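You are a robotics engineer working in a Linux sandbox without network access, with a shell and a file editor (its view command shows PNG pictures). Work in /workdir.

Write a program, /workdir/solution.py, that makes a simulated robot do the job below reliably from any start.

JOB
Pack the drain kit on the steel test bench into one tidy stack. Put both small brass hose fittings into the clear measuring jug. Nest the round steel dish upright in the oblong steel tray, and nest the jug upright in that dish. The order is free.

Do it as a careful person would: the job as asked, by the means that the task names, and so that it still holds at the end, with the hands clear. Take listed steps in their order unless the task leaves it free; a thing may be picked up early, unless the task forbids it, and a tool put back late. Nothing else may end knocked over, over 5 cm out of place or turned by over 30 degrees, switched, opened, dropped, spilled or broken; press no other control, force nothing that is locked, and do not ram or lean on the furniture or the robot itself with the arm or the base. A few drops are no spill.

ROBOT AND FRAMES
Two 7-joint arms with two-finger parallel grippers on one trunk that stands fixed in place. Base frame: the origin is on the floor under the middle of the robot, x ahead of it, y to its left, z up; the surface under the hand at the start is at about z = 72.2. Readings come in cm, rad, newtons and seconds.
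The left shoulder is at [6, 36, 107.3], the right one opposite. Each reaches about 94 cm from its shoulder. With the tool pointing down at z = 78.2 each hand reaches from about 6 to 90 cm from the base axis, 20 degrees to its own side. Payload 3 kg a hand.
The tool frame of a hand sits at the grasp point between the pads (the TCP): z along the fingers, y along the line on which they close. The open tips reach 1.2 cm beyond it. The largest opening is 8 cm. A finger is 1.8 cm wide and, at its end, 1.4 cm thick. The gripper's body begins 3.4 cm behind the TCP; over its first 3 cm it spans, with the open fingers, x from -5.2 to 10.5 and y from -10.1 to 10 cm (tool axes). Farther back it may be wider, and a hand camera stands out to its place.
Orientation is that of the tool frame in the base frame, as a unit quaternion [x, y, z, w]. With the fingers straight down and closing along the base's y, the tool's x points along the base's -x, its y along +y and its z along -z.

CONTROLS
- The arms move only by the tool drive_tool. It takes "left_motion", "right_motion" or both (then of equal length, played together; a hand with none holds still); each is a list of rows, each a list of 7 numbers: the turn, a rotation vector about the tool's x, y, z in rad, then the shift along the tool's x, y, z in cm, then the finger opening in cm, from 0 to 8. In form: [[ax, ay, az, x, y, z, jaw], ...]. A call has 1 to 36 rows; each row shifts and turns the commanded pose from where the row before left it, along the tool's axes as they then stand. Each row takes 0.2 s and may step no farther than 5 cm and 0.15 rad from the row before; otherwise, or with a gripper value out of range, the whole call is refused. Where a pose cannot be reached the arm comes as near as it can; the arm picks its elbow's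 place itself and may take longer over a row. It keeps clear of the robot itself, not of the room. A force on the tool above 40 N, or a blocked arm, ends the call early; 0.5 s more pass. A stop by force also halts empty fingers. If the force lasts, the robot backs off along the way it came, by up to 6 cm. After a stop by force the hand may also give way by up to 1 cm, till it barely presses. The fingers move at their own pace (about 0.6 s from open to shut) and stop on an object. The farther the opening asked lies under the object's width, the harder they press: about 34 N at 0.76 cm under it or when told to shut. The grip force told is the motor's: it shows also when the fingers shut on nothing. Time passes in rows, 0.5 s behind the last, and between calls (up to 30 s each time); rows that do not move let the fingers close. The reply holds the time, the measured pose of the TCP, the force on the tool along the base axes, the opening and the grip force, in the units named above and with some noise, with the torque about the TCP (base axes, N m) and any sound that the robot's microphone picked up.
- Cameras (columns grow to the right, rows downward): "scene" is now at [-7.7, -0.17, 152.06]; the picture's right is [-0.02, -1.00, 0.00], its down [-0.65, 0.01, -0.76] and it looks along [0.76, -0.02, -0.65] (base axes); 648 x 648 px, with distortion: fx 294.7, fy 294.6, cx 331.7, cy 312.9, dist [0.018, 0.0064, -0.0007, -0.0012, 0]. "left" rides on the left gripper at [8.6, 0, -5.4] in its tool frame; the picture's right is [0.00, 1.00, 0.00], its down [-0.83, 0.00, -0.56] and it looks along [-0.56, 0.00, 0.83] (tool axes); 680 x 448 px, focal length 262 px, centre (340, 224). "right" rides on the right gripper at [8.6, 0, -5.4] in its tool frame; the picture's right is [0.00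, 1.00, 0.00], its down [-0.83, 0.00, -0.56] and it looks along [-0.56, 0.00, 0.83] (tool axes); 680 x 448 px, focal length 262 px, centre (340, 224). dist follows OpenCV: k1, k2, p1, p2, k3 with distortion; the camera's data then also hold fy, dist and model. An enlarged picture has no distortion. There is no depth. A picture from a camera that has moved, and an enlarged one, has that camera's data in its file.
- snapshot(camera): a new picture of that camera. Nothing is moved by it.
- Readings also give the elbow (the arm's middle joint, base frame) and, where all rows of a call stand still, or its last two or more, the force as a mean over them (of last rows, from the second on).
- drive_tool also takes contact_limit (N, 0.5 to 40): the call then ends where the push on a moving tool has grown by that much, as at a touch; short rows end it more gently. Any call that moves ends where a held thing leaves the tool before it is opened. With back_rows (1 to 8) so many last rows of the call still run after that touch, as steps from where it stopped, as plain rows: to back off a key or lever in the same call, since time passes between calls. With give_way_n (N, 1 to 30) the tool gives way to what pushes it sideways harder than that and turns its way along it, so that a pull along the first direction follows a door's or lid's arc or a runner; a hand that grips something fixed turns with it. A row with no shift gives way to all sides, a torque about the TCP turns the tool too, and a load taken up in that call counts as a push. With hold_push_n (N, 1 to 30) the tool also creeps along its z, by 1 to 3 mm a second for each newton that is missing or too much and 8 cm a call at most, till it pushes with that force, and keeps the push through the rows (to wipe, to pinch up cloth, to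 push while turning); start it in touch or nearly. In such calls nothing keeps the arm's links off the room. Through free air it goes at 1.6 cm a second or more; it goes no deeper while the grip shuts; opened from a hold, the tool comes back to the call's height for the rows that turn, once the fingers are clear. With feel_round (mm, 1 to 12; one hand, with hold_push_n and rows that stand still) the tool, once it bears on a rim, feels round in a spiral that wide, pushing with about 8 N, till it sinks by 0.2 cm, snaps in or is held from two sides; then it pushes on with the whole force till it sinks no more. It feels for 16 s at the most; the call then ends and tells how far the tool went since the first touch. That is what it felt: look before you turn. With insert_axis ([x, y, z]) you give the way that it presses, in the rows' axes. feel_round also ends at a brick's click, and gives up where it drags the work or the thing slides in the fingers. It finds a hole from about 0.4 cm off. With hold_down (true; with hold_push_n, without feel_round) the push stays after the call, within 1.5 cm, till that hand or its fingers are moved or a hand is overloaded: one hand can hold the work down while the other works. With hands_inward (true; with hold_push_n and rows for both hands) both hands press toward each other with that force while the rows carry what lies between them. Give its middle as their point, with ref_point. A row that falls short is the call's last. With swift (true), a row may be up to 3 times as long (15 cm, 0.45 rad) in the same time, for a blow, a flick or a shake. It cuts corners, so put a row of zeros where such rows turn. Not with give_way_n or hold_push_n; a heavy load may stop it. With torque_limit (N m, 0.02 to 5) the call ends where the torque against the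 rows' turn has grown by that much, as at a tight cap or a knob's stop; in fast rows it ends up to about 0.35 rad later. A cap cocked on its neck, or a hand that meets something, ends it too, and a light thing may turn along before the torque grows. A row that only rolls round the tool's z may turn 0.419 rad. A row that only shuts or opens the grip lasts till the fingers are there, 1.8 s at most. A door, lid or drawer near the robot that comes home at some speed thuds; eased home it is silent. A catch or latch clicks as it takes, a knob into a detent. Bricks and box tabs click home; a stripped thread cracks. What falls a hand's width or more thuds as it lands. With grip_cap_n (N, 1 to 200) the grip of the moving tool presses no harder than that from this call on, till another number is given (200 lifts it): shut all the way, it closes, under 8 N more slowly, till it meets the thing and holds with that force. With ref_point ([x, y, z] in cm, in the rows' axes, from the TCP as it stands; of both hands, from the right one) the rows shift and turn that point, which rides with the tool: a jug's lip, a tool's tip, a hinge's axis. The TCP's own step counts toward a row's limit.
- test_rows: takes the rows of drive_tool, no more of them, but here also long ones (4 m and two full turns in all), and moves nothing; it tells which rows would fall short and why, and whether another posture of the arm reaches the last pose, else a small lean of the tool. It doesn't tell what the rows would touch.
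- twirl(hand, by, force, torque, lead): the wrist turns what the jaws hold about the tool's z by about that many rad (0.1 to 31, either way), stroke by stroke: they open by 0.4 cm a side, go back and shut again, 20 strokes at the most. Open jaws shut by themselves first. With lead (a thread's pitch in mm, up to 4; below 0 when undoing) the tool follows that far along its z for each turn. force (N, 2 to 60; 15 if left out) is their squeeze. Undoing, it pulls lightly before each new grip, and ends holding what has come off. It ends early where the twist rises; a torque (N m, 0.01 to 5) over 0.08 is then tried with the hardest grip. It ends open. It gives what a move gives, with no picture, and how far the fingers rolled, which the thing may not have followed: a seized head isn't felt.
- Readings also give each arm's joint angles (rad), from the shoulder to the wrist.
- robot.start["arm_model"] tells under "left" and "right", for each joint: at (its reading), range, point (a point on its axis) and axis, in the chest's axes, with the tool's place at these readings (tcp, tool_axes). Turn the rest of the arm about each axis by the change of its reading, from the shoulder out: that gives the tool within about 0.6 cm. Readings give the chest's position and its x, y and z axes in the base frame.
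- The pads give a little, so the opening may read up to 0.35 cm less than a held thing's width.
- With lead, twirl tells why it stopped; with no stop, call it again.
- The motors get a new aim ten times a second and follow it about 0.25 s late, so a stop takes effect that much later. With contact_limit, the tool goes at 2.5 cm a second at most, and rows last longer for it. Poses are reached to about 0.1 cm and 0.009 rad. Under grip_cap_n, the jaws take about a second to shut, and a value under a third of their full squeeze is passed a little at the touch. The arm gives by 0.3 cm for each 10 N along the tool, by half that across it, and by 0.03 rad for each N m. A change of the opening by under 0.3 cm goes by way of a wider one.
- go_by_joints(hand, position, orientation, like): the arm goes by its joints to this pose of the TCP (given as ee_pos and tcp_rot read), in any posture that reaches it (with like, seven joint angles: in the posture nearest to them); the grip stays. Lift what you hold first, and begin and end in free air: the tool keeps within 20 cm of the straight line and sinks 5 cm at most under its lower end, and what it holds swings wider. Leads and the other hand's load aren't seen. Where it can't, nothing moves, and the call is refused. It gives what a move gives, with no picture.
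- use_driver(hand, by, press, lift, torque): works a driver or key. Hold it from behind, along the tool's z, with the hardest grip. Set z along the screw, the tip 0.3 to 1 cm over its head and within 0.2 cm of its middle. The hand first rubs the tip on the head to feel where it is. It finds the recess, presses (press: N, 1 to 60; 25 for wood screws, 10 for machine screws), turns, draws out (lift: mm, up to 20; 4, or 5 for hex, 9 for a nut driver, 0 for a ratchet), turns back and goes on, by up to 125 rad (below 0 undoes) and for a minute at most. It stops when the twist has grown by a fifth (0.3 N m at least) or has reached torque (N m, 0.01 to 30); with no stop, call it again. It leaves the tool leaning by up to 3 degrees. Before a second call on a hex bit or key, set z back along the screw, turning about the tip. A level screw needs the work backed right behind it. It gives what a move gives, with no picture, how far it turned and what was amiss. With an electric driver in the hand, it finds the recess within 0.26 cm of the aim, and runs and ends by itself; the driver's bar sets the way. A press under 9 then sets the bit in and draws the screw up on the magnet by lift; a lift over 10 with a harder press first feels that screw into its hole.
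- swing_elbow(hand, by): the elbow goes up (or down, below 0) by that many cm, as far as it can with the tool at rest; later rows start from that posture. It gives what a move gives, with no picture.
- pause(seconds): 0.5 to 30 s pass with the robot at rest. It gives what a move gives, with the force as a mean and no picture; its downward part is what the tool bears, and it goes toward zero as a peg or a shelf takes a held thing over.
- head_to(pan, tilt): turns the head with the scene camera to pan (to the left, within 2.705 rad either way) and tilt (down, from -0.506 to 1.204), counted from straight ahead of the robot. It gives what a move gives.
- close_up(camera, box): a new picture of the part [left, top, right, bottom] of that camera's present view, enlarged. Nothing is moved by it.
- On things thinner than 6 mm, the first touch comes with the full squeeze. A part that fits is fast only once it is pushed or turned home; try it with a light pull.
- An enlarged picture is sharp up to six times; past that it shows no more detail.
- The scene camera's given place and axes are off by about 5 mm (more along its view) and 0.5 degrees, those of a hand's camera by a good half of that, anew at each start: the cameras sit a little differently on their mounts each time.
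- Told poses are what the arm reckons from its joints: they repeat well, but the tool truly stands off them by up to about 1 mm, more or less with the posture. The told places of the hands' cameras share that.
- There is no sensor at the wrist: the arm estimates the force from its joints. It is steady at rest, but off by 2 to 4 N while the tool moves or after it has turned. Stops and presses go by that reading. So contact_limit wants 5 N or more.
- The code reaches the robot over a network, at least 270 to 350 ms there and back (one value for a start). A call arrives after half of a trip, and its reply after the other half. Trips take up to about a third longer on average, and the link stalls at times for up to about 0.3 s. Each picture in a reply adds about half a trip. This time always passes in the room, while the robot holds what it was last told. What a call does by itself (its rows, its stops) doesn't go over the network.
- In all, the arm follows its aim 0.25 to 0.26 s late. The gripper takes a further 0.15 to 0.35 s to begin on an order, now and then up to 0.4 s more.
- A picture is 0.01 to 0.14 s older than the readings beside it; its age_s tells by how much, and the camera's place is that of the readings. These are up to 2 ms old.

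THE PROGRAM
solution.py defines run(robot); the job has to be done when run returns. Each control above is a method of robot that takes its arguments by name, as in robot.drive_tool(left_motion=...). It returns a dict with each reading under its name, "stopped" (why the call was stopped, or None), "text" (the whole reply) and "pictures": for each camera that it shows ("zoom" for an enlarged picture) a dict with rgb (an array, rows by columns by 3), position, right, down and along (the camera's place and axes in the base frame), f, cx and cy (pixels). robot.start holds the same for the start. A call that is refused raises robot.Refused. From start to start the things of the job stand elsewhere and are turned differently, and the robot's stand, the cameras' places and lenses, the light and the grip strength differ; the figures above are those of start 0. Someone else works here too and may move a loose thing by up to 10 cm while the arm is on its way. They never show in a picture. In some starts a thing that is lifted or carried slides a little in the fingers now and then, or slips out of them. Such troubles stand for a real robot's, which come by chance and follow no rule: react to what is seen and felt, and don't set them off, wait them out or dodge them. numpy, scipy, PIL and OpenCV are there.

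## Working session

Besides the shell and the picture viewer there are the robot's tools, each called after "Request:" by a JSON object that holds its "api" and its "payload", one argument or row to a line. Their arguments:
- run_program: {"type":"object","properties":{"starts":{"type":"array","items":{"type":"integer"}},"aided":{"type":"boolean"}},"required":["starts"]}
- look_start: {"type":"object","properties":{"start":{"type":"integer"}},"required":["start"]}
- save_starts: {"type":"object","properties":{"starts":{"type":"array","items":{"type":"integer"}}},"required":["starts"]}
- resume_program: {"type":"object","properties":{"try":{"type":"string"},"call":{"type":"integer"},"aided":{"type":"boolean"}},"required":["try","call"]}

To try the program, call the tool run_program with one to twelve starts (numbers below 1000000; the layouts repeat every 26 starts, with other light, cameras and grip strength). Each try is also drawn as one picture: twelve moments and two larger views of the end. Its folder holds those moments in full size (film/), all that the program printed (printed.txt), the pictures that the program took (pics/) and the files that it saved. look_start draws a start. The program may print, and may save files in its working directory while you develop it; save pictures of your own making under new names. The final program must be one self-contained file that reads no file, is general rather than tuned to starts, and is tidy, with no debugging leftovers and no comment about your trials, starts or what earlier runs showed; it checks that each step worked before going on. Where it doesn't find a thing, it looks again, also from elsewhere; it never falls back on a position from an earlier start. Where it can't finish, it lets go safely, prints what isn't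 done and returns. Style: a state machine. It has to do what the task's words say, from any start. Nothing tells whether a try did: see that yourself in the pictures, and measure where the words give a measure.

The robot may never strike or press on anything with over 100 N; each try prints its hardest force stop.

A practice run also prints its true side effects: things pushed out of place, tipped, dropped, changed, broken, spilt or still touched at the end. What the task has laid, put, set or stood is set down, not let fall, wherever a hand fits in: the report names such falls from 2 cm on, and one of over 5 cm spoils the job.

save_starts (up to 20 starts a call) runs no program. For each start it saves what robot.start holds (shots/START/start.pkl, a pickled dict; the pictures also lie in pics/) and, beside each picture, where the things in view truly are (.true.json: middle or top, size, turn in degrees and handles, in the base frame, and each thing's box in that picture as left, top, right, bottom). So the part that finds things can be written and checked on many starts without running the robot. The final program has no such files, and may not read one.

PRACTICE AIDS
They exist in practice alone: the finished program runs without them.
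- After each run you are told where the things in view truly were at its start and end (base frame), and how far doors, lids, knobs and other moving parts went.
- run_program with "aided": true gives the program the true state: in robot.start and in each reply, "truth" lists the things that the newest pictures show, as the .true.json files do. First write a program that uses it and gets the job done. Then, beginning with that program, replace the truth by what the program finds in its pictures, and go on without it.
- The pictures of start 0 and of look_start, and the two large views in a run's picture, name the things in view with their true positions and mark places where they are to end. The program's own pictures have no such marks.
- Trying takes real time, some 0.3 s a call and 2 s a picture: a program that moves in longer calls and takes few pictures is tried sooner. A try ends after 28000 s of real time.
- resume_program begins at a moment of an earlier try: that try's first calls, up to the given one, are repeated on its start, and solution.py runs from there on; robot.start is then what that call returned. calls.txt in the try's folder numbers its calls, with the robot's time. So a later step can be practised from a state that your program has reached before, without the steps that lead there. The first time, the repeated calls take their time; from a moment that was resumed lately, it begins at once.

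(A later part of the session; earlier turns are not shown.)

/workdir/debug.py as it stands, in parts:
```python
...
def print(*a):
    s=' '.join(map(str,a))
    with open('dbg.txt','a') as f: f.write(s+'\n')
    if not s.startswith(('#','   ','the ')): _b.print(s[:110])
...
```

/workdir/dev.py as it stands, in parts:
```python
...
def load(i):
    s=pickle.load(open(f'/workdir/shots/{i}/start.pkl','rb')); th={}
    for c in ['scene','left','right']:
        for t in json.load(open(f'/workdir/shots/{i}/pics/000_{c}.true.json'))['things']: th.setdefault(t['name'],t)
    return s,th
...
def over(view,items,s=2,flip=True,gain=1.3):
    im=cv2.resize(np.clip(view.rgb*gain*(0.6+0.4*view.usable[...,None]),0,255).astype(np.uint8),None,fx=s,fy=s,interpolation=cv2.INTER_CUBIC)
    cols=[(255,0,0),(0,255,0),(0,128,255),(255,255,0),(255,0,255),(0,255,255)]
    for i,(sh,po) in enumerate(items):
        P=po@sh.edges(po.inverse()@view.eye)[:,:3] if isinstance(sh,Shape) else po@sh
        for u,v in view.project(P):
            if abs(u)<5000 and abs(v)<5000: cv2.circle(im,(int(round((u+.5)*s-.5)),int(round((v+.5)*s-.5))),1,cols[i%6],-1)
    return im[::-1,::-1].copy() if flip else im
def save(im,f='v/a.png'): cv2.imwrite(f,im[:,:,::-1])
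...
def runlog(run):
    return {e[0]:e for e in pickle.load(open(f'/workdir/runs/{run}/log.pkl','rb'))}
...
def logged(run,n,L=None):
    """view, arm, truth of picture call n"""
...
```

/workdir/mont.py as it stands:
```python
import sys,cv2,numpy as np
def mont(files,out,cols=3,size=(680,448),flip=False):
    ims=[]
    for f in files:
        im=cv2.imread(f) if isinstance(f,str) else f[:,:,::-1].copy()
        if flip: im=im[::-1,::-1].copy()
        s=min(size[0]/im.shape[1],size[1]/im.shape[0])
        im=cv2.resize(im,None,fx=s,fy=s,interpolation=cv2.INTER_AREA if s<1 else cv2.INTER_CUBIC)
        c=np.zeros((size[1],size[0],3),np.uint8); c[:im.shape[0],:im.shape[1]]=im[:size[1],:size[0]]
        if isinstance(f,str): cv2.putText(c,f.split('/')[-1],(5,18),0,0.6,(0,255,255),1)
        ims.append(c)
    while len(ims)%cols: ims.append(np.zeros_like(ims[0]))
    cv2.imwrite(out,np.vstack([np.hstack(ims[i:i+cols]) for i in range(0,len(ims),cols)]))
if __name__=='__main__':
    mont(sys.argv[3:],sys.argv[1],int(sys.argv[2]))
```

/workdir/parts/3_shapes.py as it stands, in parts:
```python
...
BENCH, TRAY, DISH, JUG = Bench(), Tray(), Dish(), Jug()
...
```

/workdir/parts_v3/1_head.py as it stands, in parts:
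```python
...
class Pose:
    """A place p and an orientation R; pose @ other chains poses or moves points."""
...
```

Request:
{"api": "run_program", "payload": {
  "starts": [12,13,14,15,17,18,19,20,21,22,25],
  "aided": true
}}

```text
start 12: the program ran to its end; ended at 245 s after 117 calls; force stops 0; side effects: none; picture: runs/030_start12/film.png
truly, at the start (base frame, cm): brass hose nipple middle [60.3, -19.5, 73.9], turned -150.0 degrees; jug top [59.3, -2.9, 72.6], turned -105.0 degrees; brass hose union middle [72.8, 13.3, 73.7], turned 175.0 degrees; steel parts dish middle [76.8, 39.5, 74.3], turned 74.0 degrees; drip tray top [85.2, 16.6, 72.6], turned 170.0 degrees; measuring jug middle [58.9, -4.3, 79.4], turned -105.0 degrees; parts dish top [76.8, 39.5, 73.6], turned 74.0 degrees
truly, at the end (base frame, cm): brass hose nipple middle [85.8, 16.8, 78.1], turned -6.0 degrees; jug top [85.6, 17.0, 76.3], turned -60.0 degrees; brass hose union middle [85.8, 16.8, 80.0], turned 145.0 degrees; steel parts dish middle [85.3, 16.6, 76.6], turned -4.0 degrees; drip tray top [85.2, 16.6, 72.6], turned 170.0 degrees; measuring jug middle [86.3, 15.7, 83.2], turned -60.0 degrees; parts dish top [85.3, 16.6, 75.9], turned -4.0 degrees
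truly, parts that move: motor shaft turns from 0 (shut) to 360 (open) degrees: 0 at the start, 0 to 0 on the way, 0 at the end; drive isolator turns from 0 (shut) to 90 (open) degrees: 0 at the start, 0 to 0 on the way, 0 at the end
The drain kit is packed.

start 13: the program ran to its end; ended at 498 s after 209 calls; force stops 0; side effects: none; picture: runs/030_start13/film.png
truly, at the start (base frame, cm): brass hose nipple middle [60.1, -34.0, 73.9], turned -142.0 degrees; jug top [60.7, -11.3, 72.6], turned 98.0 degrees; brass hose union middle [61.2, 22.4, 73.7], turned -180.0 degrees; steel parts dish middle [85.7, 40.0, 74.3], turned 103.0 degrees; drip tray top [61.7, 33.9, 72.6], turned 98.0 degrees; measuring jug middle [60.5, -9.9, 79.4], turned 98.0 degrees; parts dish top [85.7, 40.0, 73.6], turned 103.0 degrees; motor shaft middle [62.8, -54.4, 83.5], turned to 0.0 degrees (shut 0.0, open 360.0)
truly, at the end (base frame, cm): brass hose nipple middle [59.3, 34.0, 76.3], turned 25.0 degrees; jug top [60.3, 37.2, 75.3], turned 80.0 degrees; brass hose union middle [60.9, 36.7, 76.7], turned 146.0 degrees; steel parts dish middle [61.4, 37.5, 75.6], turned 135.0 degrees; drip tray top [60.8, 36.1, 72.6], turned 96.0 degrees; measuring jug middle [60.7, 37.0, 82.3], turned 80.0 degrees; parts dish top [61.4, 37.7, 75.0], turned 135.0 degrees
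truly, parts that move: motor shaft turns from 0 (shut) to 360 (open) degrees: 0 at the start, 0 to 0 on the way, 0 at the end
The drain kit is packed.

start 14: the program ran to its end; ended at 218 s after 104 calls; force stops 0; side effects: none; picture: runs/030_start14/film.png
truly, at the start (base frame, cm): brass hose nipple middle [79.5, -19.3, 73.9], turned 84.0 degrees; jug top [63.3, -11.0, 72.6], turned -63.0 degrees; brass hose union middle [69.7, 25.0, 73.7], turned 42.0 degrees; steel parts dish middle [66.9, 39.4, 74.3], turned 10.0 degrees; drip tray top [87.5, 24.6, 72.6], turned -71.0 degrees; measuring jug middle [64.0, -12.3, 79.4], turned -63.0 degrees; parts dish top [66.9, 39.4, 73.6], turned 10.0 degrees; motor shaft middle [67.8, -54.4, 83.5], turned to 0.0 degrees (shut 0.0, open 360.0)
truly, at the end (base frame, cm): brass hose nipple middle [87.7, 25.8, 78.1], turned 121.0 degrees; jug top [87.7, 24.7, 76.3], turned -76.0 degrees; brass hose union middle [88.2, 22.1, 78.0], turned 7.0 degrees; steel parts dish middle [87.5, 24.7, 76.6], turned -110.0 degrees; drip tray top [87.5, 24.7, 72.6], turned -71.0 degrees; measuring jug middle [88.0, 23.3, 83.2], turned -76.0 degrees; parts dish top [87.5, 24.7, 75.9], turned -110.0 degrees
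truly, parts that move: motor shaft turns from 0 (shut) to 360 (open) degrees: 0 at the start, 0 to 0 on the way, 0 at the end; drive isolator turns from 0 (shut) to 90 (open) degrees: 0 at the start, 0 to 0 on the way, 0 at the end
The drain kit is packed.

start 15: the program ran to its end; ended at 222 s after 101 calls; force stops 0; side effects: none; picture: runs/030_start15/film.png
truly, at the start (base frame, cm): brass hose nipple middle [62.0, -32.4, 73.9], turned 116.0 degrees; jug top [67.0, -2.9, 72.6], turned -90.0 degrees; brass hose union middle [70.0, 12.4, 73.7], turned -25.0 degrees; steel parts dish middle [89.6, 33.8, 74.3], turned 177.0 degrees; drip tray top [85.2, 17.1, 72.6], turned -88.0 degrees; measuring jug middle [67.0, -4.4, 79.4], turned -90.0 degrees; parts dish top [89.6, 33.8, 73.6], turned 177.0 degrees
truly, at the end (base frame, cm): brass hose nipple middle [85.2, 16.8, 78.1], turned 55.0 degrees; jug top [85.4, 16.9, 76.3], turned -120.0 degrees; brass hose union middle [85.1, 16.8, 80.0], turned 30.0 degrees; steel parts dish middle [85.3, 17.1, 76.6], turned 177.0 degrees; drip tray top [85.2, 17.1, 72.6], turned -88.0 degrees; measuring jug middle [84.6, 15.6, 83.2], turned -120.0 degrees; parts dish top [85.3, 17.1, 75.9], turned 177.0 degrees
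truly, parts that move: motor shaft turns from 0 (shut) to 360 (open) degrees: 0 at the start, 0 to 0 on the way, 0 at the end
The drain kit is packed.

start 17: the program ran to its end; ended at 218 s after 101 calls; force stops 0; side effects: none; picture: runs/030_start17/film.png
truly, at the start (base frame, cm): brass hose nipple middle [49.8, -38.2, 73.9], turned 106.0 degrees; jug top [53.0, -3.7, 72.6], turned -50.0 degrees; brass hose union middle [53.3, 20.8, 73.7], turned 85.0 degrees; steel parts dish middle [54.5, 39.2, 74.3], turned 15.0 degrees; drip tray top [81.4, 26.3, 72.6], turned 112.0 degrees; measuring jug middle [53.9, -4.8, 79.4], turned -50.0 degrees; parts dish top [54.5, 39.2, 73.6], turned 15.0 degrees; black spray gun middle [75.3, -1.8, 73.8], turned -80.0 degrees
truly, at the end (base frame, cm): brass hose nipple middle [81.1, 26.1, 81.0], turned 134.0 degrees; jug top [81.5, 26.2, 76.3], turned -98.0 degrees; brass hose union middle [81.7, 26.3, 77.8], turned 8.0 degrees; steel parts dish middle [81.4, 26.3, 76.6], turned -99.0 degrees; drip tray top [81.4, 26.3, 72.6], turned 112.0 degrees; measuring jug middle [81.3, 24.7, 83.1], turned -98.0 degrees; parts dish top [81.4, 26.3, 75.9], turned -99.0 degrees
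truly, parts that move: motor shaft turns from 0 (shut) to 360 (open) degrees: 0 at the start, 0 to 0 on the way, 0 at the end
The drain kit is packed.

start 18: the program ran to its end; ended at 238 s after 111 calls; force stops 0; side effects: none; picture: runs/030_start18/film.png
truly, at the start (base frame, cm): brass hose nipple middle [59.5, -37.4, 73.9], turned -137.0 degrees; jug top [62.0, -8.5, 72.6], turned -90.0 degrees; brass hose union middle [61.1, 6.9, 73.7], turned 85.0 degrees; steel parts dish middle [64.2, 20.8, 74.3], turned -178.0 degrees; drip tray top [85.7, 25.6, 72.6], turned -64.0 degrees; measuring jug middle [62.0, -10.0, 79.4], turned -90.0 degrees; parts dish top [64.2, 20.8, 73.6], turned -178.0 degrees
truly, at the end (base frame, cm): brass hose nipple middle [87.4, 24.0, 78.0], turned -40.0 degrees; jug top [85.7, 25.4, 76.3], turned -104.0 degrees; brass hose union middle [87.1, 24.0, 80.0], turned 77.0 degrees; steel parts dish middle [85.8, 25.6, 76.6], turned 83.0 degrees; drip tray top [85.7, 25.6, 72.6], turned -64.0 degrees; measuring jug middle [85.3, 24.0, 83.1], turned -104.0 degrees; parts dish top [85.8, 25.6, 75.9], turned 83.0 degrees
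truly, parts that move: motor shaft turns from 0 (shut) to 360 (open) degrees: 0 at the start, 0 to 0 on the way, 0 at the end
The drain kit is packed.

start 19: the program ran to its end; ended at 250 s after 104 calls; force stops 0; side effects: none; picture: runs/030_start19/film.png
truly, at the start (base frame, cm): brass hose nipple middle [55.0, -48.3, 73.9], turned -117.0 degrees; jug top [61.5, -7.1, 72.6], turned -173.0 degrees; brass hose union middle [62.4, 11.7, 73.7], turned 3.0 degrees; steel parts dish middle [58.9, 32.5, 74.3], turned 107.0 degrees; drip tray top [84.4, 20.0, 72.6], turned 42.0 degrees; measuring jug middle [60.0, -7.3, 79.4], turned -173.0 degrees; parts dish top [58.9, 32.5, 73.6], turned 107.0 degrees; drive isolator middle [103.6, -11.1, 120.9], turned to 0.0 degrees (shut 0.0, open 90.0)
truly, at the end (base frame, cm): brass hose nipple middle [84.3, 20.5, 81.1], turned -92.0 degrees; jug top [84.8, 20.1, 76.3], turned 63.0 degrees; brass hose union middle [84.9, 20.4, 77.8], turned -32.0 degrees; steel parts dish middle [84.5, 20.0, 76.6], turned -43.0 degrees; drip tray top [84.5, 20.0, 72.6], turned 42.0 degrees; measuring jug middle [85.4, 21.5, 83.2], turned 63.0 degrees; parts dish top [84.5, 20.0, 75.9], turned -43.0 degrees
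truly, parts that move: drive isolator turns from 0 (shut) to 90 (open) degrees: 0 at the start, 0 to 0 on the way, 0 at the end; motor shaft turns from 0 (shut) to 360 (open) degrees: 0 at the start, 0 to 0 on the way, 0 at the end
The drain kit is packed.

start 20: the program ran to its end; ended at 237 s after 103 calls; force stops 0; side effects: none; picture: runs/030_start20/film.png
truly, at the start (base frame, cm): brass hose nipple middle [74.1, -26.7, 73.9], turned -35.0 degrees; jug top [63.3, -13.5, 72.6], turned 18.0 degrees; brass hose union middle [67.0, 14.0, 73.7], turned 64.0 degrees; steel parts dish middle [86.3, 31.6, 74.3], turned 19.0 degrees; drip tray top [85.0, 12.5, 72.6], turned 81.0 degrees; measuring jug middle [64.7, -13.1, 79.4], turned 18.0 degrees; parts dish top [86.3, 31.6, 73.6], turned 19.0 degrees
truly, at the end (base frame, cm): brass hose nipple middle [85.0, 12.2, 78.1], turned -36.0 degrees; jug top [85.1, 12.3, 76.3], turned 33.0 degrees; brass hose union middle [85.0, 12.2, 80.0], turned -11.0 degrees; steel parts dish middle [85.0, 12.5, 76.6], turned 8.0 degrees; drip tray top [85.0, 12.5, 72.6], turned 81.0 degrees; measuring jug middle [86.3, 13.1, 83.2], turned 33.0 degrees; parts dish top [85.1, 12.5, 75.9], turned 8.0 degrees
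truly, parts that move: motor shaft turns from 0 (shut) to 360 (open) degrees: 0 at the start, 0 to 0 on the way, 0 at the end; drive isolator turns from 0 (shut) to 90 (open) degrees: 0 at the start, 0 to 0 on the way, 0 at the end
The drain kit is packed.

start 21: the program ran to its end; ended at 227 s after 113 calls; force stops 0; side effects: none; picture: runs/030_start21/film.png
truly, at the start (base frame, cm): brass hose nipple middle [52.8, -26.3, 73.9], turned 55.0 degrees; jug top [56.1, -4.7, 72.6], turned 88.0 degrees; brass hose union middle [50.9, 22.3, 73.7], turned 44.0 degrees; steel parts dish middle [55.3, 35.7, 74.3], turned -108.0 degrees; drip tray top [81.7, 27.0, 72.6], turned -76.0 degrees; measuring jug middle [56.1, -3.2, 79.4], turned 88.0 degrees; parts dish top [55.3, 35.7, 73.6], turned -108.0 degrees; drive isolator middle [98.6, -1.1, 120.9], turned to 0.0 degrees (shut 0.0, open 90.0)
truly, at the end (base frame, cm): brass hose nipple middle [81.7, 26.0, 77.8], turned -158.0 degrees; jug top [81.6, 27.0, 76.3], turned 76.0 degrees; brass hose union middle [82.6, 24.3, 78.0], turned 22.0 degrees; steel parts dish middle [81.9, 27.0, 76.6], turned 146.0 degrees; drip tray top [81.7, 27.0, 72.6], turned -76.0 degrees; measuring jug middle [81.9, 28.4, 83.2], turned 76.0 degrees; parts dish top [81.9, 27.0, 75.9], turned 146.0 degrees
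truly, parts that move: drive isolator turns from 0 (shut) to 90 (open) degrees: 0 at the start, 0 to 0 on the way, 0 at the end; motor shaft turns from 0 (shut) to 360 (open) degrees: 0 at the start, 0 to 0 on the way, 0 at the end
The drain kit is packed.

start 22: the program ran to its end; ended at 310 s after 140 calls; force stops 0; side effects: none; picture: runs/030_start22/film.png
truly, at the start (base frame, cm): brass hose nipple middle [69.1, -29.1, 73.9], turned -67.0 degrees; jug top [64.3, -1.8, 72.6], turned 96.0 degrees; brass hose union middle [62.5, 26.5, 73.7], turned 178.0 degrees; steel parts dish middle [82.0, 37.9, 74.3], turned -46.0 degrees; drip tray top [80.0, 19.7, 72.6], turned -90.0 degrees; measuring jug middle [64.1, -0.3, 79.4], turned 96.0 degrees; parts dish top [82.0, 37.9, 73.6], turned -46.0 degrees
truly, at the end (base frame, cm): brass hose nipple middle [82.0, 17.4, 78.1], turned -178.0 degrees; jug top [80.0, 19.7, 76.3], turned -12.0 degrees; brass hose union middle [79.4, 19.5, 77.9], turned 57.0 degrees; steel parts dish middle [80.2, 19.7, 76.6], turned -50.0 degrees; drip tray top [80.0, 19.7, 72.6], turned -90.0 degrees; measuring jug middle [82.0, 19.4, 83.0], turned -12.0 degrees; parts dish top [80.1, 19.7, 75.9], turned -50.0 degrees
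truly, parts that move: motor shaft turns from 0 (shut) to 360 (open) degrees: 0 at the start, 0 to 0 on the way, 0 at the end; drive isolator turns from 0 (shut) to 90 (open) degrees: 0 at the start, 0 to 0 on the way, 0 at the end
lift: the right arm stopped: stopped in row 8 (right hand): the held thing left the tool; the commanded pose i
The drain kit is packed.

start 25: the program ran to its end; ended at 229 s after 106 calls; force stops 0; side effects: none; picture: runs/030_start25/film.png
truly, at the start (base frame, cm): brass hose nipple middle [65.1, -23.0, 73.9], turned 117.0 degrees; jug top [56.4, -2.4, 72.6], turned -100.0 degrees; brass hose union middle [56.2, 20.4, 73.7], turned -154.0 degrees; steel parts dish middle [81.3, 39.7, 74.3], turned 37.0 degrees; drip tray top [82.1, 15.5, 72.6], turned 82.0 degrees; measuring jug middle [56.2, -3.9, 79.4], turned -100.0 degrees; parts dish top [81.3, 39.7, 73.6], turned 37.0 degrees
truly, at the end (base frame, cm): brass hose nipple middle [79.7, 17.2, 78.1], turned 117.0 degrees; jug top [82.4, 15.5, 76.3], turned 6.0 degrees; brass hose union middle [82.5, 15.6, 77.8], turned -64.0 degrees; steel parts dish middle [82.1, 15.5, 76.6], turned 9.0 degrees; drip tray top [82.1, 15.5, 72.6], turned 82.0 degrees; measuring jug middle [83.8, 15.6, 83.2], turned 6.0 degrees; parts dish top [82.1, 15.5, 75.9], turned 9.0 degrees
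truly, parts that move: motor shaft turns from 0 (shut) to 360 (open) degrees: 0 at the start, 0 to 0 on the way, 0 at the end; drive isolator turns from 0 (shut) to 90 (open) degrees: 0 at the start, 0 to 0 on the way, 0 at the end
The drain kit is packed.
```

```bash
cd /workdir && cut -c1-190 runs/030_start13/dbg.txt | sed -n '22,200p'
```

```text
the right hand takes the fitting to the jug
#28 t68 approach right cost 0.4 [ 60.1  -34.12  74.09] lean 10 yaw -30 jaw 5.2 j5 -0.2
   #35 fitting N sh 0.60 seen 1.00 [ 60.1  -34.04] nipple err [ 0.   -0.04] dyaw -0 tilt 0
#35 t86 close_in gap 5.19 F [ 0.5  0.2 -0.3] at [ 58.03 -32.93  87.89]
   #38 fitting N sh 0.60 seen 1.00 [ 60.13 -34.04] nipple err [ 0.03 -0.04] dyaw -0 tilt 0
#38 t94 grasp right cost 0.2 [ 60.13 -34.04  74.09] lean 10 yaw -22 jaw 5.2 j5 -0.2
#40 t100 lift gap 2.96 F [-0.2  0.4 -0.1] at [ 60.14 -34.06  74.08]
#41 t102 carry right cost 0.0 [ 60.84 -11.08  84.3 ] lean 0 yaw 68 jaw 4.6 j5 -0.0
   #44 confirm jug True sh 0.48 seen 0.80 [ 60.84 -11.3   72.2 ] y98 t0.0 err [0.14 0.   0.  ] truetilt 0 dyaw 0.3
#44 t109 drop_in right cost 0.0 [ 60.84 -11.3   84.3 ] lean 0 yaw 68 jaw 4.6 j5 -0.0
   #48 in jug 2 area 17.6 mid [-1.27  0.2 ] true [array([ 0.25, -0.34]), array([-3.02,  0.74])]
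#48 t118 choose gap 4.58 F [-0.2  0.3 -2.6] at [ 60.86 -11.29  98.33]
the left hand takes the dish to the tray
#48 t118 approach left cost 0.3 [79.48 43.81 75.3 ] lean 13 yaw 60 jaw 3.0 j5 0.2
   #54 confirm dish True sh 0.73 seen 1.00 [85.62 39.92 72.2 ] y-0 t0.0 err [-0.08 -0.08  0.  ] truetilt 0
#54 t135 close_in gap 2.96 F [-0.4  0.2  1.5] at [76.73 45.44 88.92]
   #56 confirm dish True sh 0.69 seen 0.91 [85.71 39.89 72.2 ] y-0 t0.0 err [ 0.01 -0.11  0.  ] truetilt 0
#56 t142 grasp left cost 0.3 [79.74 43.35 75.3 ] lean 13 yaw 60 jaw 3.0 j5 0.2
#58 t146 lift gap 0.46 F [-0.1 -1.9  3.7] at [79.84 43.24 75.6 ]
   #60 in hand dish sh 0.55 seen 0.59 [85.59 40.28 75.3 ] y2 t7.0 err [ 0.03 -0.09 -0.02] truetilt 7 gap 0.38
#60 t148 carry left cost 0.2 [68.37 32.64 77.63] lean 19 yaw -105 jaw 1.6 j5 -0.0
   #64 in hand dish sh 0.42 seen 0.65 [61.24 33.6  77.38] y-160 t1.5 err [-0.46 -0.34 -0.22] truetilt 1 gap 0.38
   #65 confirm tray True sh 0.61 seen 0.45 [61.8  34.05 72.2 ] y98 t0.0 err [0.1  0.15 0.  ] truetilt 0 dyaw -0.5
#65 t163 perch left cost 0.3 [68.97 32.92 77.91] lean 19 yaw -105 jaw 1.6 j5 -0.1
   #67 perch sh 0.57/0.60 seen 0.38 rel [ 0.17 -0.06  6.49] tilt 5.0 true [ 0.32 -0.65  6.6 ] tilt 6 cam [  5.13 -11.94  12.82] trayh -0.06
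   #69 perch sh 0.47/0.73 seen 0.40 rel [-0.05  0.48  6.19] tilt 1.3 true [ 0.22 -0.63  6.5 ] tilt 1 cam [  5.46 -12.08  12.06] trayh -0.06
   #71 perch sh 0.57/0.73 seen 0.39 rel [0.01 0.04 6.37] tilt 0.3 true [ 0.26 -1.04  6.6 ] tilt 2 cam [  5.42 -12.5   12.45] trayh -0.06
#73 t175 release gap 0.26 F [ 0.3  0.1 -2.2] at [69.55 32.94 78.  ]
   #76 confirm dish True sh 0.49 seen 1.00 [62.89 35.98 73.53] y97 t14.0 err [ 0.12 -0.03 -0.14] truetilt 14
#76 t179 choose gap 1.65 F [ 0.2  0.9 -0.4] at [74.04 32.67 91.27]
the left hand takes the dish to the tray
#76 t179 approach left cost 0.3 [62.07 41.87 78.2 ] lean 1 yaw 7 jaw 3.0 j5 -0.0
   #79 confirm dish True sh 0.74 seen 1.00 [62.65 36.1  73.66] y98 t14.1 err [-0.06  0.1  -0.  ] truetilt 14
#79 t190 close_in gap 2.96 F [3.3 0.3 2.1] at [61.87 41.56 92.27]
   #81 confirm dish True sh 0.63 seen 0.92 [62.71 36.02 73.63] y97 t14.0 err [-0.02  0.02 -0.03] truetilt 14
#81 t198 grasp left cost 0.3 [61.95 41.91 78.34] lean 1 yaw 8 jaw 3.0 j5 -0.0
#83 t203 lift gap 0.58 F [-0.9  1.4  0.9] at [61.92 41.83 78.49]
   #85 in hand dish sh 0.61 seen 0.60 [62.76 36.6  76.91] y98 t20.9 err [-0.   -0.03  0.07] truetilt 21 gap 0.43
#85 t204 carry left cost 0.3 [68.7  33.36 77.67] lean 20 yaw -97 jaw 1.6 j5 -0.0
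   #88 in hand dish sh 0.52 seen 0.67 [61.42 33.57 77.41] y-4 t1.5 err [-0.45 -0.38 -0.19] truetilt 0 gap 0.43
   #89 confirm tray True sh 0.49 seen 0.48 [61.9  34.64 72.2 ] y99 t0.0 err [0.1  0.14 0.  ] truetilt 0 dyaw -0.1
#89 t213 carry left cost 0.3 [69.18 34.24 78.03] lean 19 yaw -97 jaw 1.6 j5 -0.0
   #92 in hand dish sh 0.56 seen 0.66 [61.86 34.72 77.69] y-5 t0.3 err [-0.44 -0.29 -0.21] truetilt 1 gap 0.43
   #93 confirm tray True sh 0.59 seen 0.42 [61.9  34.66 72.2 ] y99 t0.0 err [0.1  0.16 0.  ] truetilt 0 dyaw -0.4
#93 t218 perch left cost 0.3 [69.17 34.2  78.1 ] lean 19 yaw -98 jaw 1.6 j5 -0.0
   #95 perch sh 0.55/0.62 seen 0.38 rel [0.02 0.   6.51] tilt 0.3 true [ 0.42 -0.57  6.7 ] tilt 1 cam [  6.24 -11.17  13.19] trayh -0.06
#97 t226 release gap 0.43 F [ 0.3 -0.9 -3. ] at [69.11 34.21 78.07]
   #100 confirm dish True sh 0.49 seen 1.00 [62.27 36.52 73.54] y98 t13.8 err [ 0.1  -0.08 -0.12] truetilt 14
#100 t230 choose gap 1.65 F [ 1.6 -1.6 -1.7] at [73.54 33.5  91.39]
the left hand takes the dish to the tray
#100 t230 approach left cost 0.3 [61.34 42.42 78.19] lean 1 yaw 8 jaw 3.0 j5 -0.0
   #103 confirm dish True sh 0.73 seen 1.00 [62.03 36.59 73.67] y99 t13.8 err [-0.08 -0.01  0.01] truetilt 14
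#103 t240 close_in gap 3.04 F [ 1.2  0.3 -0.4] at [61.09 42.17 92.19]
   #105 confirm dish True sh 0.62 seen 0.92 [62.08 36.54 73.65] y99 t13.8 err [-0.04 -0.05 -0.01] truetilt 14
#105 t249 grasp left cost 0.3 [61.21 42.44 78.33] lean 1 yaw 9 jaw 3.0 j5 -0.0
#107 t255 lift gap 0.58 F [-0.1 -0.7  3.1] at [61.21 42.44 78.35]
   #109 in hand dish sh 0.59 seen 0.59 [61.95 37.1  77.02] y98 t20.6 err [-0.03 -0.03  0.09] truetilt 20 gap 0.46
#109 t257 carry left cost 0.3 [68.68 33.91 77.48] lean 20 yaw -96 jaw 1.6 j5 -0.0
   #112 in hand dish sh 0.51 seen 0.65 [61.5  34.2  77.36] y-3 t1.9 err [-0.48 -0.44 -0.24] truetilt 1 gap 0.46
   #113 confirm tray True sh 0.48 seen 0.47 [61.79 35.16 72.2 ] y99 t0.0 err [0.09 0.16 0.  ] truetilt 0 dyaw 0.0
#113 t266 perch left cost 0.3 [69.04 34.75 77.93] lean 19 yaw -97 jaw 1.6 j5 -0.0
   #115 perch sh 0.55/0.59 seen 0.38 rel [0.01 0.06 6.54] tilt 0.8 true [ 0.42 -0.57  6.7 ] tilt 1 cam [  6.09 -11.    13.1 ] trayh -0.08
#117 t274 release gap 0.46 F [-0.3  1.5 -1.8] at [68.99 34.67 77.86]
   #120 confirm dish True sh 0.47 seen 1.00 [62.16 37.01 73.54] y99 t14.1 err [ 0.09  0.   -0.12] truetilt 14
#120 t278 choose gap 1.57 F [-0.5  1.1 -1.8] at [73.34 33.95 91.06]
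the left hand takes the dish to the tray
#120 t278 approach left cost 0.3 [61.18 42.87 78.23] lean 2 yaw 8 jaw 3.0 j5 -0.0
   #123 confirm dish True sh 0.73 seen 1.00 [61.91 37.11 73.66] y99 t14.0 err [-0.1   0.11 -0.  ] truetilt 14
#123 t289 close_in gap 2.96 F [ 0.5  1.7 -0.4] at [60.97 42.59 92.23]
   #125 confirm dish True sh 0.62 seen 0.92 [61.95 37.05 73.62] y99 t13.9 err [-0.07  0.05 -0.04] truetilt 14
#125 t298 grasp left cost 0.3 [61.03 42.93 78.33] lean 1 yaw 9 jaw 3.0 j5 -0.0
#127 t303 lift gap 0.46 F [-0.4  0.5  1.5] at [61.01 42.89 78.42]
   #129 in hand dish sh 0.63 seen 0.58 [61.42 37.66 77.06] y96 t20.7 err [-0.09  0.12  0.12] truetilt 20 gap 0.35
#129 t305 carry left cost 0.3 [68.39 33.99 77.56] lean 20 yaw -96 jaw 1.6 j5 -0.0
   #132 in hand dish sh 0.52 seen 0.59 [61.75 35.25 77.62] y-10 t1.1 err [0.06 0.09 0.02] truetilt 1 gap 0.35
   #133 confirm tray True sh 0.63 seen 0.42 [61.19 35.7  72.2 ] y96 t0.0 err [0.09 0.1  0.  ] truetilt 0 dyaw -0.3
#133 t313 perch left cost 0.4 [67.83 34.39 77.6 ] lean 20 yaw -97 jaw 1.6 j5 -0.0
   #135 perch sh 0.52/0.57 seen 0.39 rel [-0.12  0.38  6.28] tilt 0.8 true [-0.1   0.01  6.4 ] tilt 0 cam [  5.86 -10.11  12.83] trayh -0.05
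   #137 perch sh 0.51/0.64 seen 0.39 rel [-0.34  0.21  6.29] tilt 0.7 true [ 0.06 -0.41  6.5 ] tilt 1 cam [  5.96 -10.34  13.23] trayh -0.08
   #139 perch sh 0.55/0.65 seen 0.37 rel [0.01 0.02 6.31] tilt 0.2 true [ 0.45 -0.54  6.5 ] tilt 2 cam [  6.35 -10.43  13.35] trayh -0.06
#141 t329 release gap 0.35 F [-0.1 -0.1 -2.2] at [68.34 34.91 78.1 ]
   #144 confirm dish True sh 0.48 seen 1.00 [61.53 37.55 73.52] y95 t14.3 err [ 0.13 -0.06 -0.05] truetilt 14
#144 t333 choose gap 1.57 F [-0.1 -0.6 -2.2] at [72.7  33.71 91.28]
the left hand takes the dish to the tray
#144 t333 approach left cost 0.3 [60.89 43.45 78.21] lean 2 yaw 5 jaw 3.0 j5 -0.0
   #147 confirm dish True sh 0.74 seen 1.00 [61.32 37.67 73.67] y96 t14.2 err [-0.02  0.06  0.11] truetilt 14
#147 t345 close_in gap 2.96 F [-0.4 -1.5  1.2] at [60.63 43.16 92.27]
   #149 confirm dish True sh 0.62 seen 0.92 [61.36 37.61 73.64] y96 t14.1 err [0.02 0.   0.08] truetilt 14
#149 t354 grasp left cost 0.3 [60.8  43.51 78.37] lean 1 yaw 6 jaw 3.0 j5 -0.0
#151 t359 lift gap 0.32 F [1.6 0.5 3.7] at [60.86 43.38 78.58]
   #153 in hand dish sh 0.67 seen 0.55 [61.18 38.36 77.04] y95 t20.7 err [-0.13  0.22 -0.  ] truetilt 20 gap 0.26
#153 t361 carry left cost 0.3 [67.69 34.56 77.64] lean 19 yaw -99 jaw 1.6 j5 -0.0
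   #156 in hand dish sh 0.45 seen 0.59 [60.72 35.38 77.62] y-7 t1.4 err [-0.26 -0.37 -0.19] truetilt 0 gap 0.26
   #157 confirm tray True sh 0.49 seen 0.47 [61.11 36.09 72.2 ] y96 t0.0 err [0.11 0.09 0.  ] truetilt 0 dyaw -0.0
#157 t370 perch left cost 0.3 [68.03 35.16 77.85] lean 19 yaw -100 jaw 1.6 j5 -0.1
   #159 perch sh 0.48/0.76 seen 0.39 rel [-0.03  0.15  6.33] tilt 0.5 true [ 0.37 -0.34  6.5 ] tilt 1 cam [  6.1  -10.71  12.93] trayh -0.04
#161 t379 release gap 0.26 F [ 0.1  1.  -3.1] at [68.15 35.26 78.03]
   #164 confirm dish True sh 0.49 seen 1.00 [61.52 37.62 73.51] y95 t14.1 err [ 0.12 -0.09 -0.05] truetilt 14
#164 t384 choose gap 1.57 F [-0.6  1.5 -1. ] at [72.37 34.22 91.3 ]
the left hand takes the dish to the tray
#164 t384 approach left cost 0.3 [60.85 43.53 78.19] lean 2 yaw 5 jaw 3.0 j5 -0.0
   #167 confirm dish True sh 0.74 seen 1.00 [61.27 37.75 73.66] y96 t14.0 err [-0.07  0.05  0.09] truetilt 14
#167 t396 close_in gap 2.96 F [3.2 1.8 1.7] at [60.57 43.21 92.19]
   #169 confirm dish True sh 0.62 seen 0.92 [61.3  37.68 73.61] y96 t13.9 err [-0.05 -0.02  0.05] truetilt 14
#169 t405 grasp left cost 0.3 [60.7  43.6  78.33] lean 1 yaw 6 jaw 3.0 j5 -0.0
#171 t410 lift gap 0.32 F [-2.4 -0.9  4.8] at [60.76 43.5  78.63]
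   #173 in hand dish sh 0.62 seen 0.57 [61.2  38.34 77.02] y96 t20.3 err [-0.11  0.12  0.09] truetilt 20 gap 0.26
#173 t412 carry left cost 0.3 [67.74 35.01 77.7 ] lean 19 yaw -99 jaw 1.6 j5 -0.0
   #176 in hand dish sh 0.48 seen 0.63 [60.56 35.6  77.41] y-5 t2.4 err [-0.42 -0.42 -0.29] truetilt 1 gap 0.26
   #177 confirm tray True sh 0.59 seen 0.46 [60.95 36.31 72.2 ] y96 t0.0 err [0.15 0.11 0.  ] truetilt 0 dyaw 0.2
#177 t421 perch left cost 0.4 [68.12 35.58 78.11] lean 19 yaw -99 jaw 1.6 j5 -0.1
   #179 perch sh 0.50/0.56 seen 0.39 rel [-0.05  0.12  6.48] tilt 0.8 true [ 0.44 -0.64  6.7 ] tilt 2 cam [  6.18 -10.91  13.45] trayh -0.09
#181 t431 release gap 0.26 F [-0.6 -0.4 -3.4] at [68.26 35.57 78.23]
   #184 confirm dish True sh 0.62 seen 1.00 [61.56 37.99 73.48] y96 t13.3 err [ 0.2   0.01 -0.07] truetilt 14
#184 t435 choose gap 1.65 F [ 1.3 -0.5 -0.8] at [72.39 34.51 91.54]
the left hand takes the jug to the dish
#184 t435 approach left cost 0.0 [ 55.3  -12.1   84.45] lean 4 yaw -82 jaw 3.0 j5 -0.1
   #187 confirm jug True sh 0.64 seen 1.00 [ 60.85 -11.29  72.2 ] y97 t0.0 err [0.15 0.21 0.  ] truetilt 0 dyaw -1.1
#187 t446 close_in gap 2.96 F [ 1.4  2.1 -0.6] at [ 54.46 -12.25  98.37]
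   #189 confirm jug True sh 0.57 seen 0.89 [ 60.71 -11.26  72.2 ] y95 t0.0 err [0.01 0.24 0.  ] truetilt 0 dyaw -2.7
#189 t455 grasp left cost 0.0 [ 55.15 -11.93  84.45] lean 4 yaw -83 jaw 3.0 j5 -0.1
#191 t460 lift gap 0.41 F [ 0.6 -0.1 -0.2] at [ 55.11 -11.9   84.38]
   #193 in hand jug sh 0.72 seen 0.48 [ 60.67 -10.9   76.36] y99 t0.5 err [-0.03  0.3   0.16] truetilt 1 dyaw -2.6 gap 0.41
   #194 in jug 2 area 23.9 mid [-1.85 -0.07] true [array([ 0.26, -0.25]), array([-3.12,  0.72])]
#194 t462 carry left cost 0.0 [55.9  36.67 86.83] lean 4 yaw -83 jaw 2.2 j5 -0.0
   #197 in hand jug sh 0.67 seen 0.49 [61.23 37.54 81.17] y98 t0.6 err [0.03 0.24 0.17] truetilt 1 dyaw -3.7 gap 0.41
   #198 in jug 2 area 22.5 mid [-1.81 -0.17] true [array([ 0.25, -0.34]), array([-3.05,  0.55])]
   #199 confirm dish True sh 0.62 seen 0.99 [61.5  38.16 73.69] y96 t13.8 err [0.15 0.16 0.13] truetilt 14
#199 t473 set_down left cost 0.1 [55.84 36.83 87.12] lean 4 yaw -83 jaw 2.2 j5 -0.0
   touch True [3.1, 3.6, 7.0]
#203 t485 release gap 0.41 F [-0.4 -1.3  7.2] at [55.86 36.76 88.19]
   #206 confirm dish True sh 0.63 seen 1.00 [61.64 38.13 73.57] y96 t13.0 err [0.28 0.16 0.02] truetilt 14
   #207 confirm jug True sh 0.46 seen 1.00 [60.45 37.59 75.05] y87 t13.8 err [0.15 0.39 0.15] truetilt 14 dyaw 6.9
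#207 t490 choose gap 2.23 F [ 0.4  0.4 -1.4] at [ 54.84  36.65 101.85]
#207 t490 wind_up 
The drain kit is packed.
```

View /workdir/runs/030_start13/film.png

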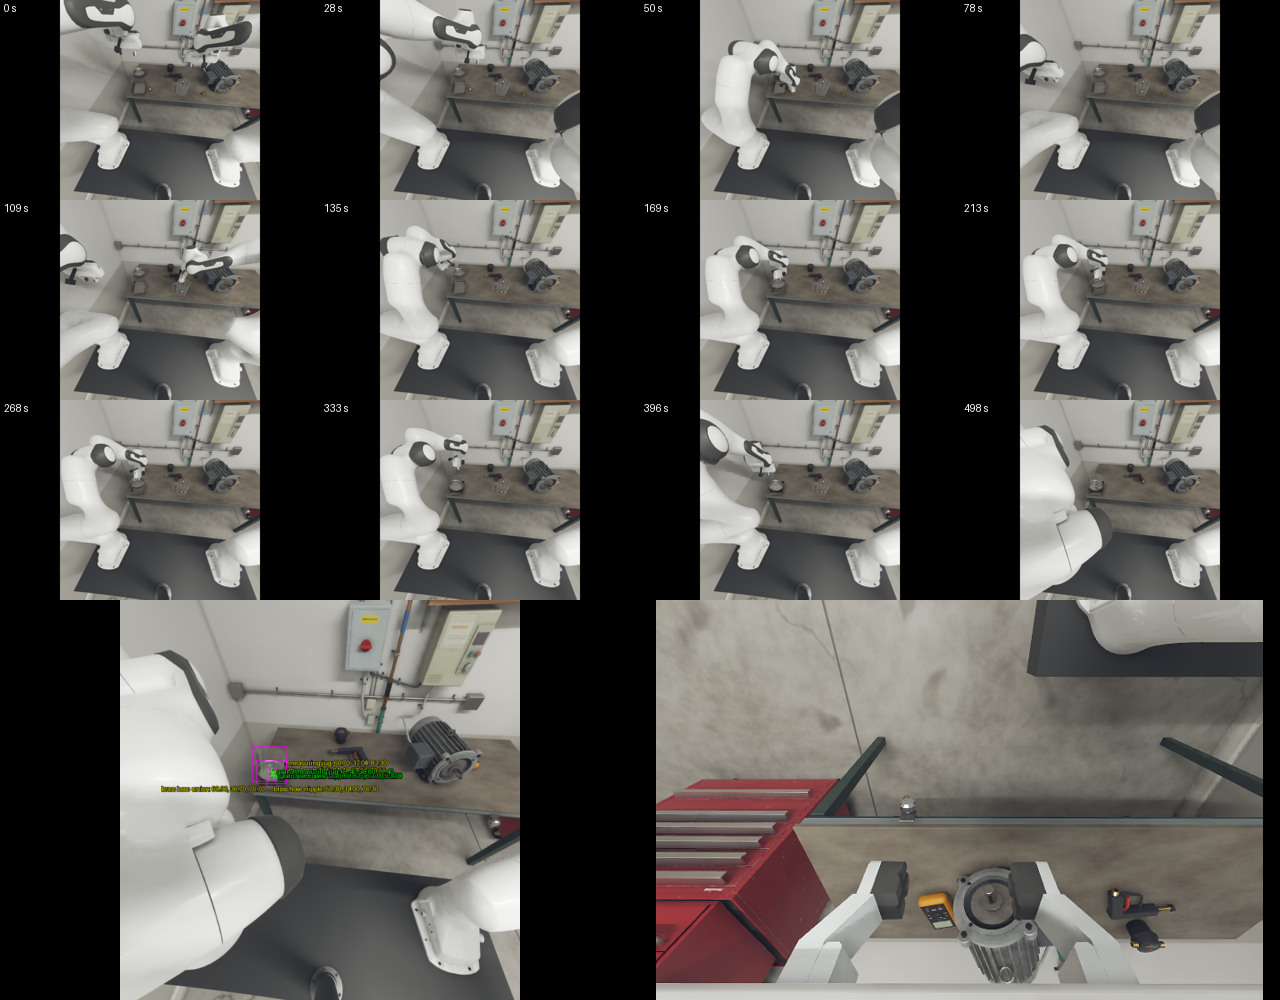

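```bash
cd /workdir && cat t31.py; cat > t39.py <<'EOF'
from dev import *
run='030_start13'; L=runlog(run); F=pickle.load(open(f'runs/{run}/fits.pkl','rb'))
ims=[]
for n in (95,132):
    v,arm,th=logged(run,n,L)
    fs=[f for f in F if f[0]==n and f[1]=='Dish']
    t=th['steel parts dish']; print(n,t)
    for f in sorted(fs,key=lambda f:-f[8])[:25:3]:
        P=Pose(f[6],f[7]); print(round(f[8],2),P@[0,0,2.1]-t['centre'],round(P.tilt,1))
    f=max(fs,key=lambda f:f[8]); P=Pose(f[6],f[7])
    T=Pose(np.array(t['centre'])-[0,0,2.1])
    im=over(v,[(DISH,P),(DISH,T)],s=2,flip=False); ims.append(im)
    save(over(v,[],s=2,flip=False),f'v/raw{n}.png')
save(ims[0],'v/a.png'); save(ims[1],'v/b.png')
EOF
python t39.py
```

```text
exec(open("t25.py").read().split("if __name__")[0].replace("perch.pkl","perchcal.pkl"))
def moved(v,C):
    v=copy.copy(v); v.eye=C@v.eye; v.axes=v.axes@C.R.T; return v
def radial(sp=0.06,sl=0.5,tz=0.15,reaches=R,unmask=False,multi=0.03,wall=6.85,tray=TRAY,**k):
    def f(d,tool,g,gt):
        h=g.inverse()@tool; pivot=(wall+0.23*(h.p[2]-3.2))*toward(heading(h.p))+h.p[2]*UP
        sh=Held(h,**k) 
        if not unmask: sh.front=-99
        v=moved(masks(d,not unmask),tool.inverse())
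        G=[Pose(pivot,h.R).turned(multi*a).inverse() for a in [0*UP]+(list(ring(1,0,4)) if multi else [])]
        dish=max((fit(sh,x,[v],(sl,sp,sl,8,8,8),reaches,pivot) for x in G),key=lambda m:m.share); dish.pose=tool@dish.pose
        return dish,fit(tray,gt,[masks(d,1).without(dish.pose@DISH.skin)],(3,3,tz,.3,.3,20),R)
    return f
if __name__=='__main__':
    trial(radial(fz=1.25,sp=0.5),'loose multi')
    trial(radial(fz=1.25),'radial',True)
    trial(radial(fz=1.25,multi=0),'radial single')
    trial(radial(fz=1.25,sp=0.03),'radial .03')
    trial(radial(fz=1.25,sp=0.12),'radial .12')
    trial(radial(fz=1.3),'fz1.3')
    trial(radial(fz=1.2),'fz1.2')
    trial(radial(fz=1.25,floor=6.2),'fl6.2')
    trial(radial(fz=1.25,rim=7.52),'rim')
    trial(radial(fz=1.25,unmask=True),'unmask')
    trial(radial(fz=1.25,reaches=(0.6,0.4,0.25,0.15)),'reach')
95 {'name': 'steel parts dish', 'centre': [62.3, 35.0, 78.9], 'size': [15.0, 14.6, 4.2], 'yaw': -159.0, 'tilt': 1, 'foot_top_z': [76.5, 81.2]}
0.55 [-0.42 -0.3  -0.26] 0.3
0.55 [-0.42 -0.31 -0.26] 0.3
0.54 [-0.63 -0.37 -0.35] 0.4
0.37 [-1.01 -0.57 -0.58] 2.0
0.29 [-0.42  0.06 -0.59] 4.3
0.24 [-0.66 -0.1  -1.69] 4.5
0.23 [-0.24 -0.83 -1.8 ] 5.6
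0.21 [-0.35 -0.17 -1.48] 3.7
0.17 [-0.27 -0.32 -1.52] 3.5
132 {'name': 'steel parts dish', 'centre': [61.7, 35.2, 79.7], 'size': [15.0, 14.6, 4.2], 'yaw': -15.0, 'tilt': 1, 'foot_top_z': [77.5, 81.9]}
0.52 [0.05 0.09 0.01] 1.1
0.44 [-0.27 -0.37 -0.22] 2.6
0.42 [-0.41 -0.37 -0.28] 2.9
0.31 [ 0.19 -0.55  0.13] 7.0
0.28 [ 0.23 -0.2  -0.51] 4.4
0.25 [ 0.03 -0.21 -1.28] 2.4
0.24 [0.22 0.81 0.2 ] 5.9
0.22 [0.26 0.53 0.6 ] 5.9
0.16 [-0.02  1.12 -0.4 ] 12.2
```

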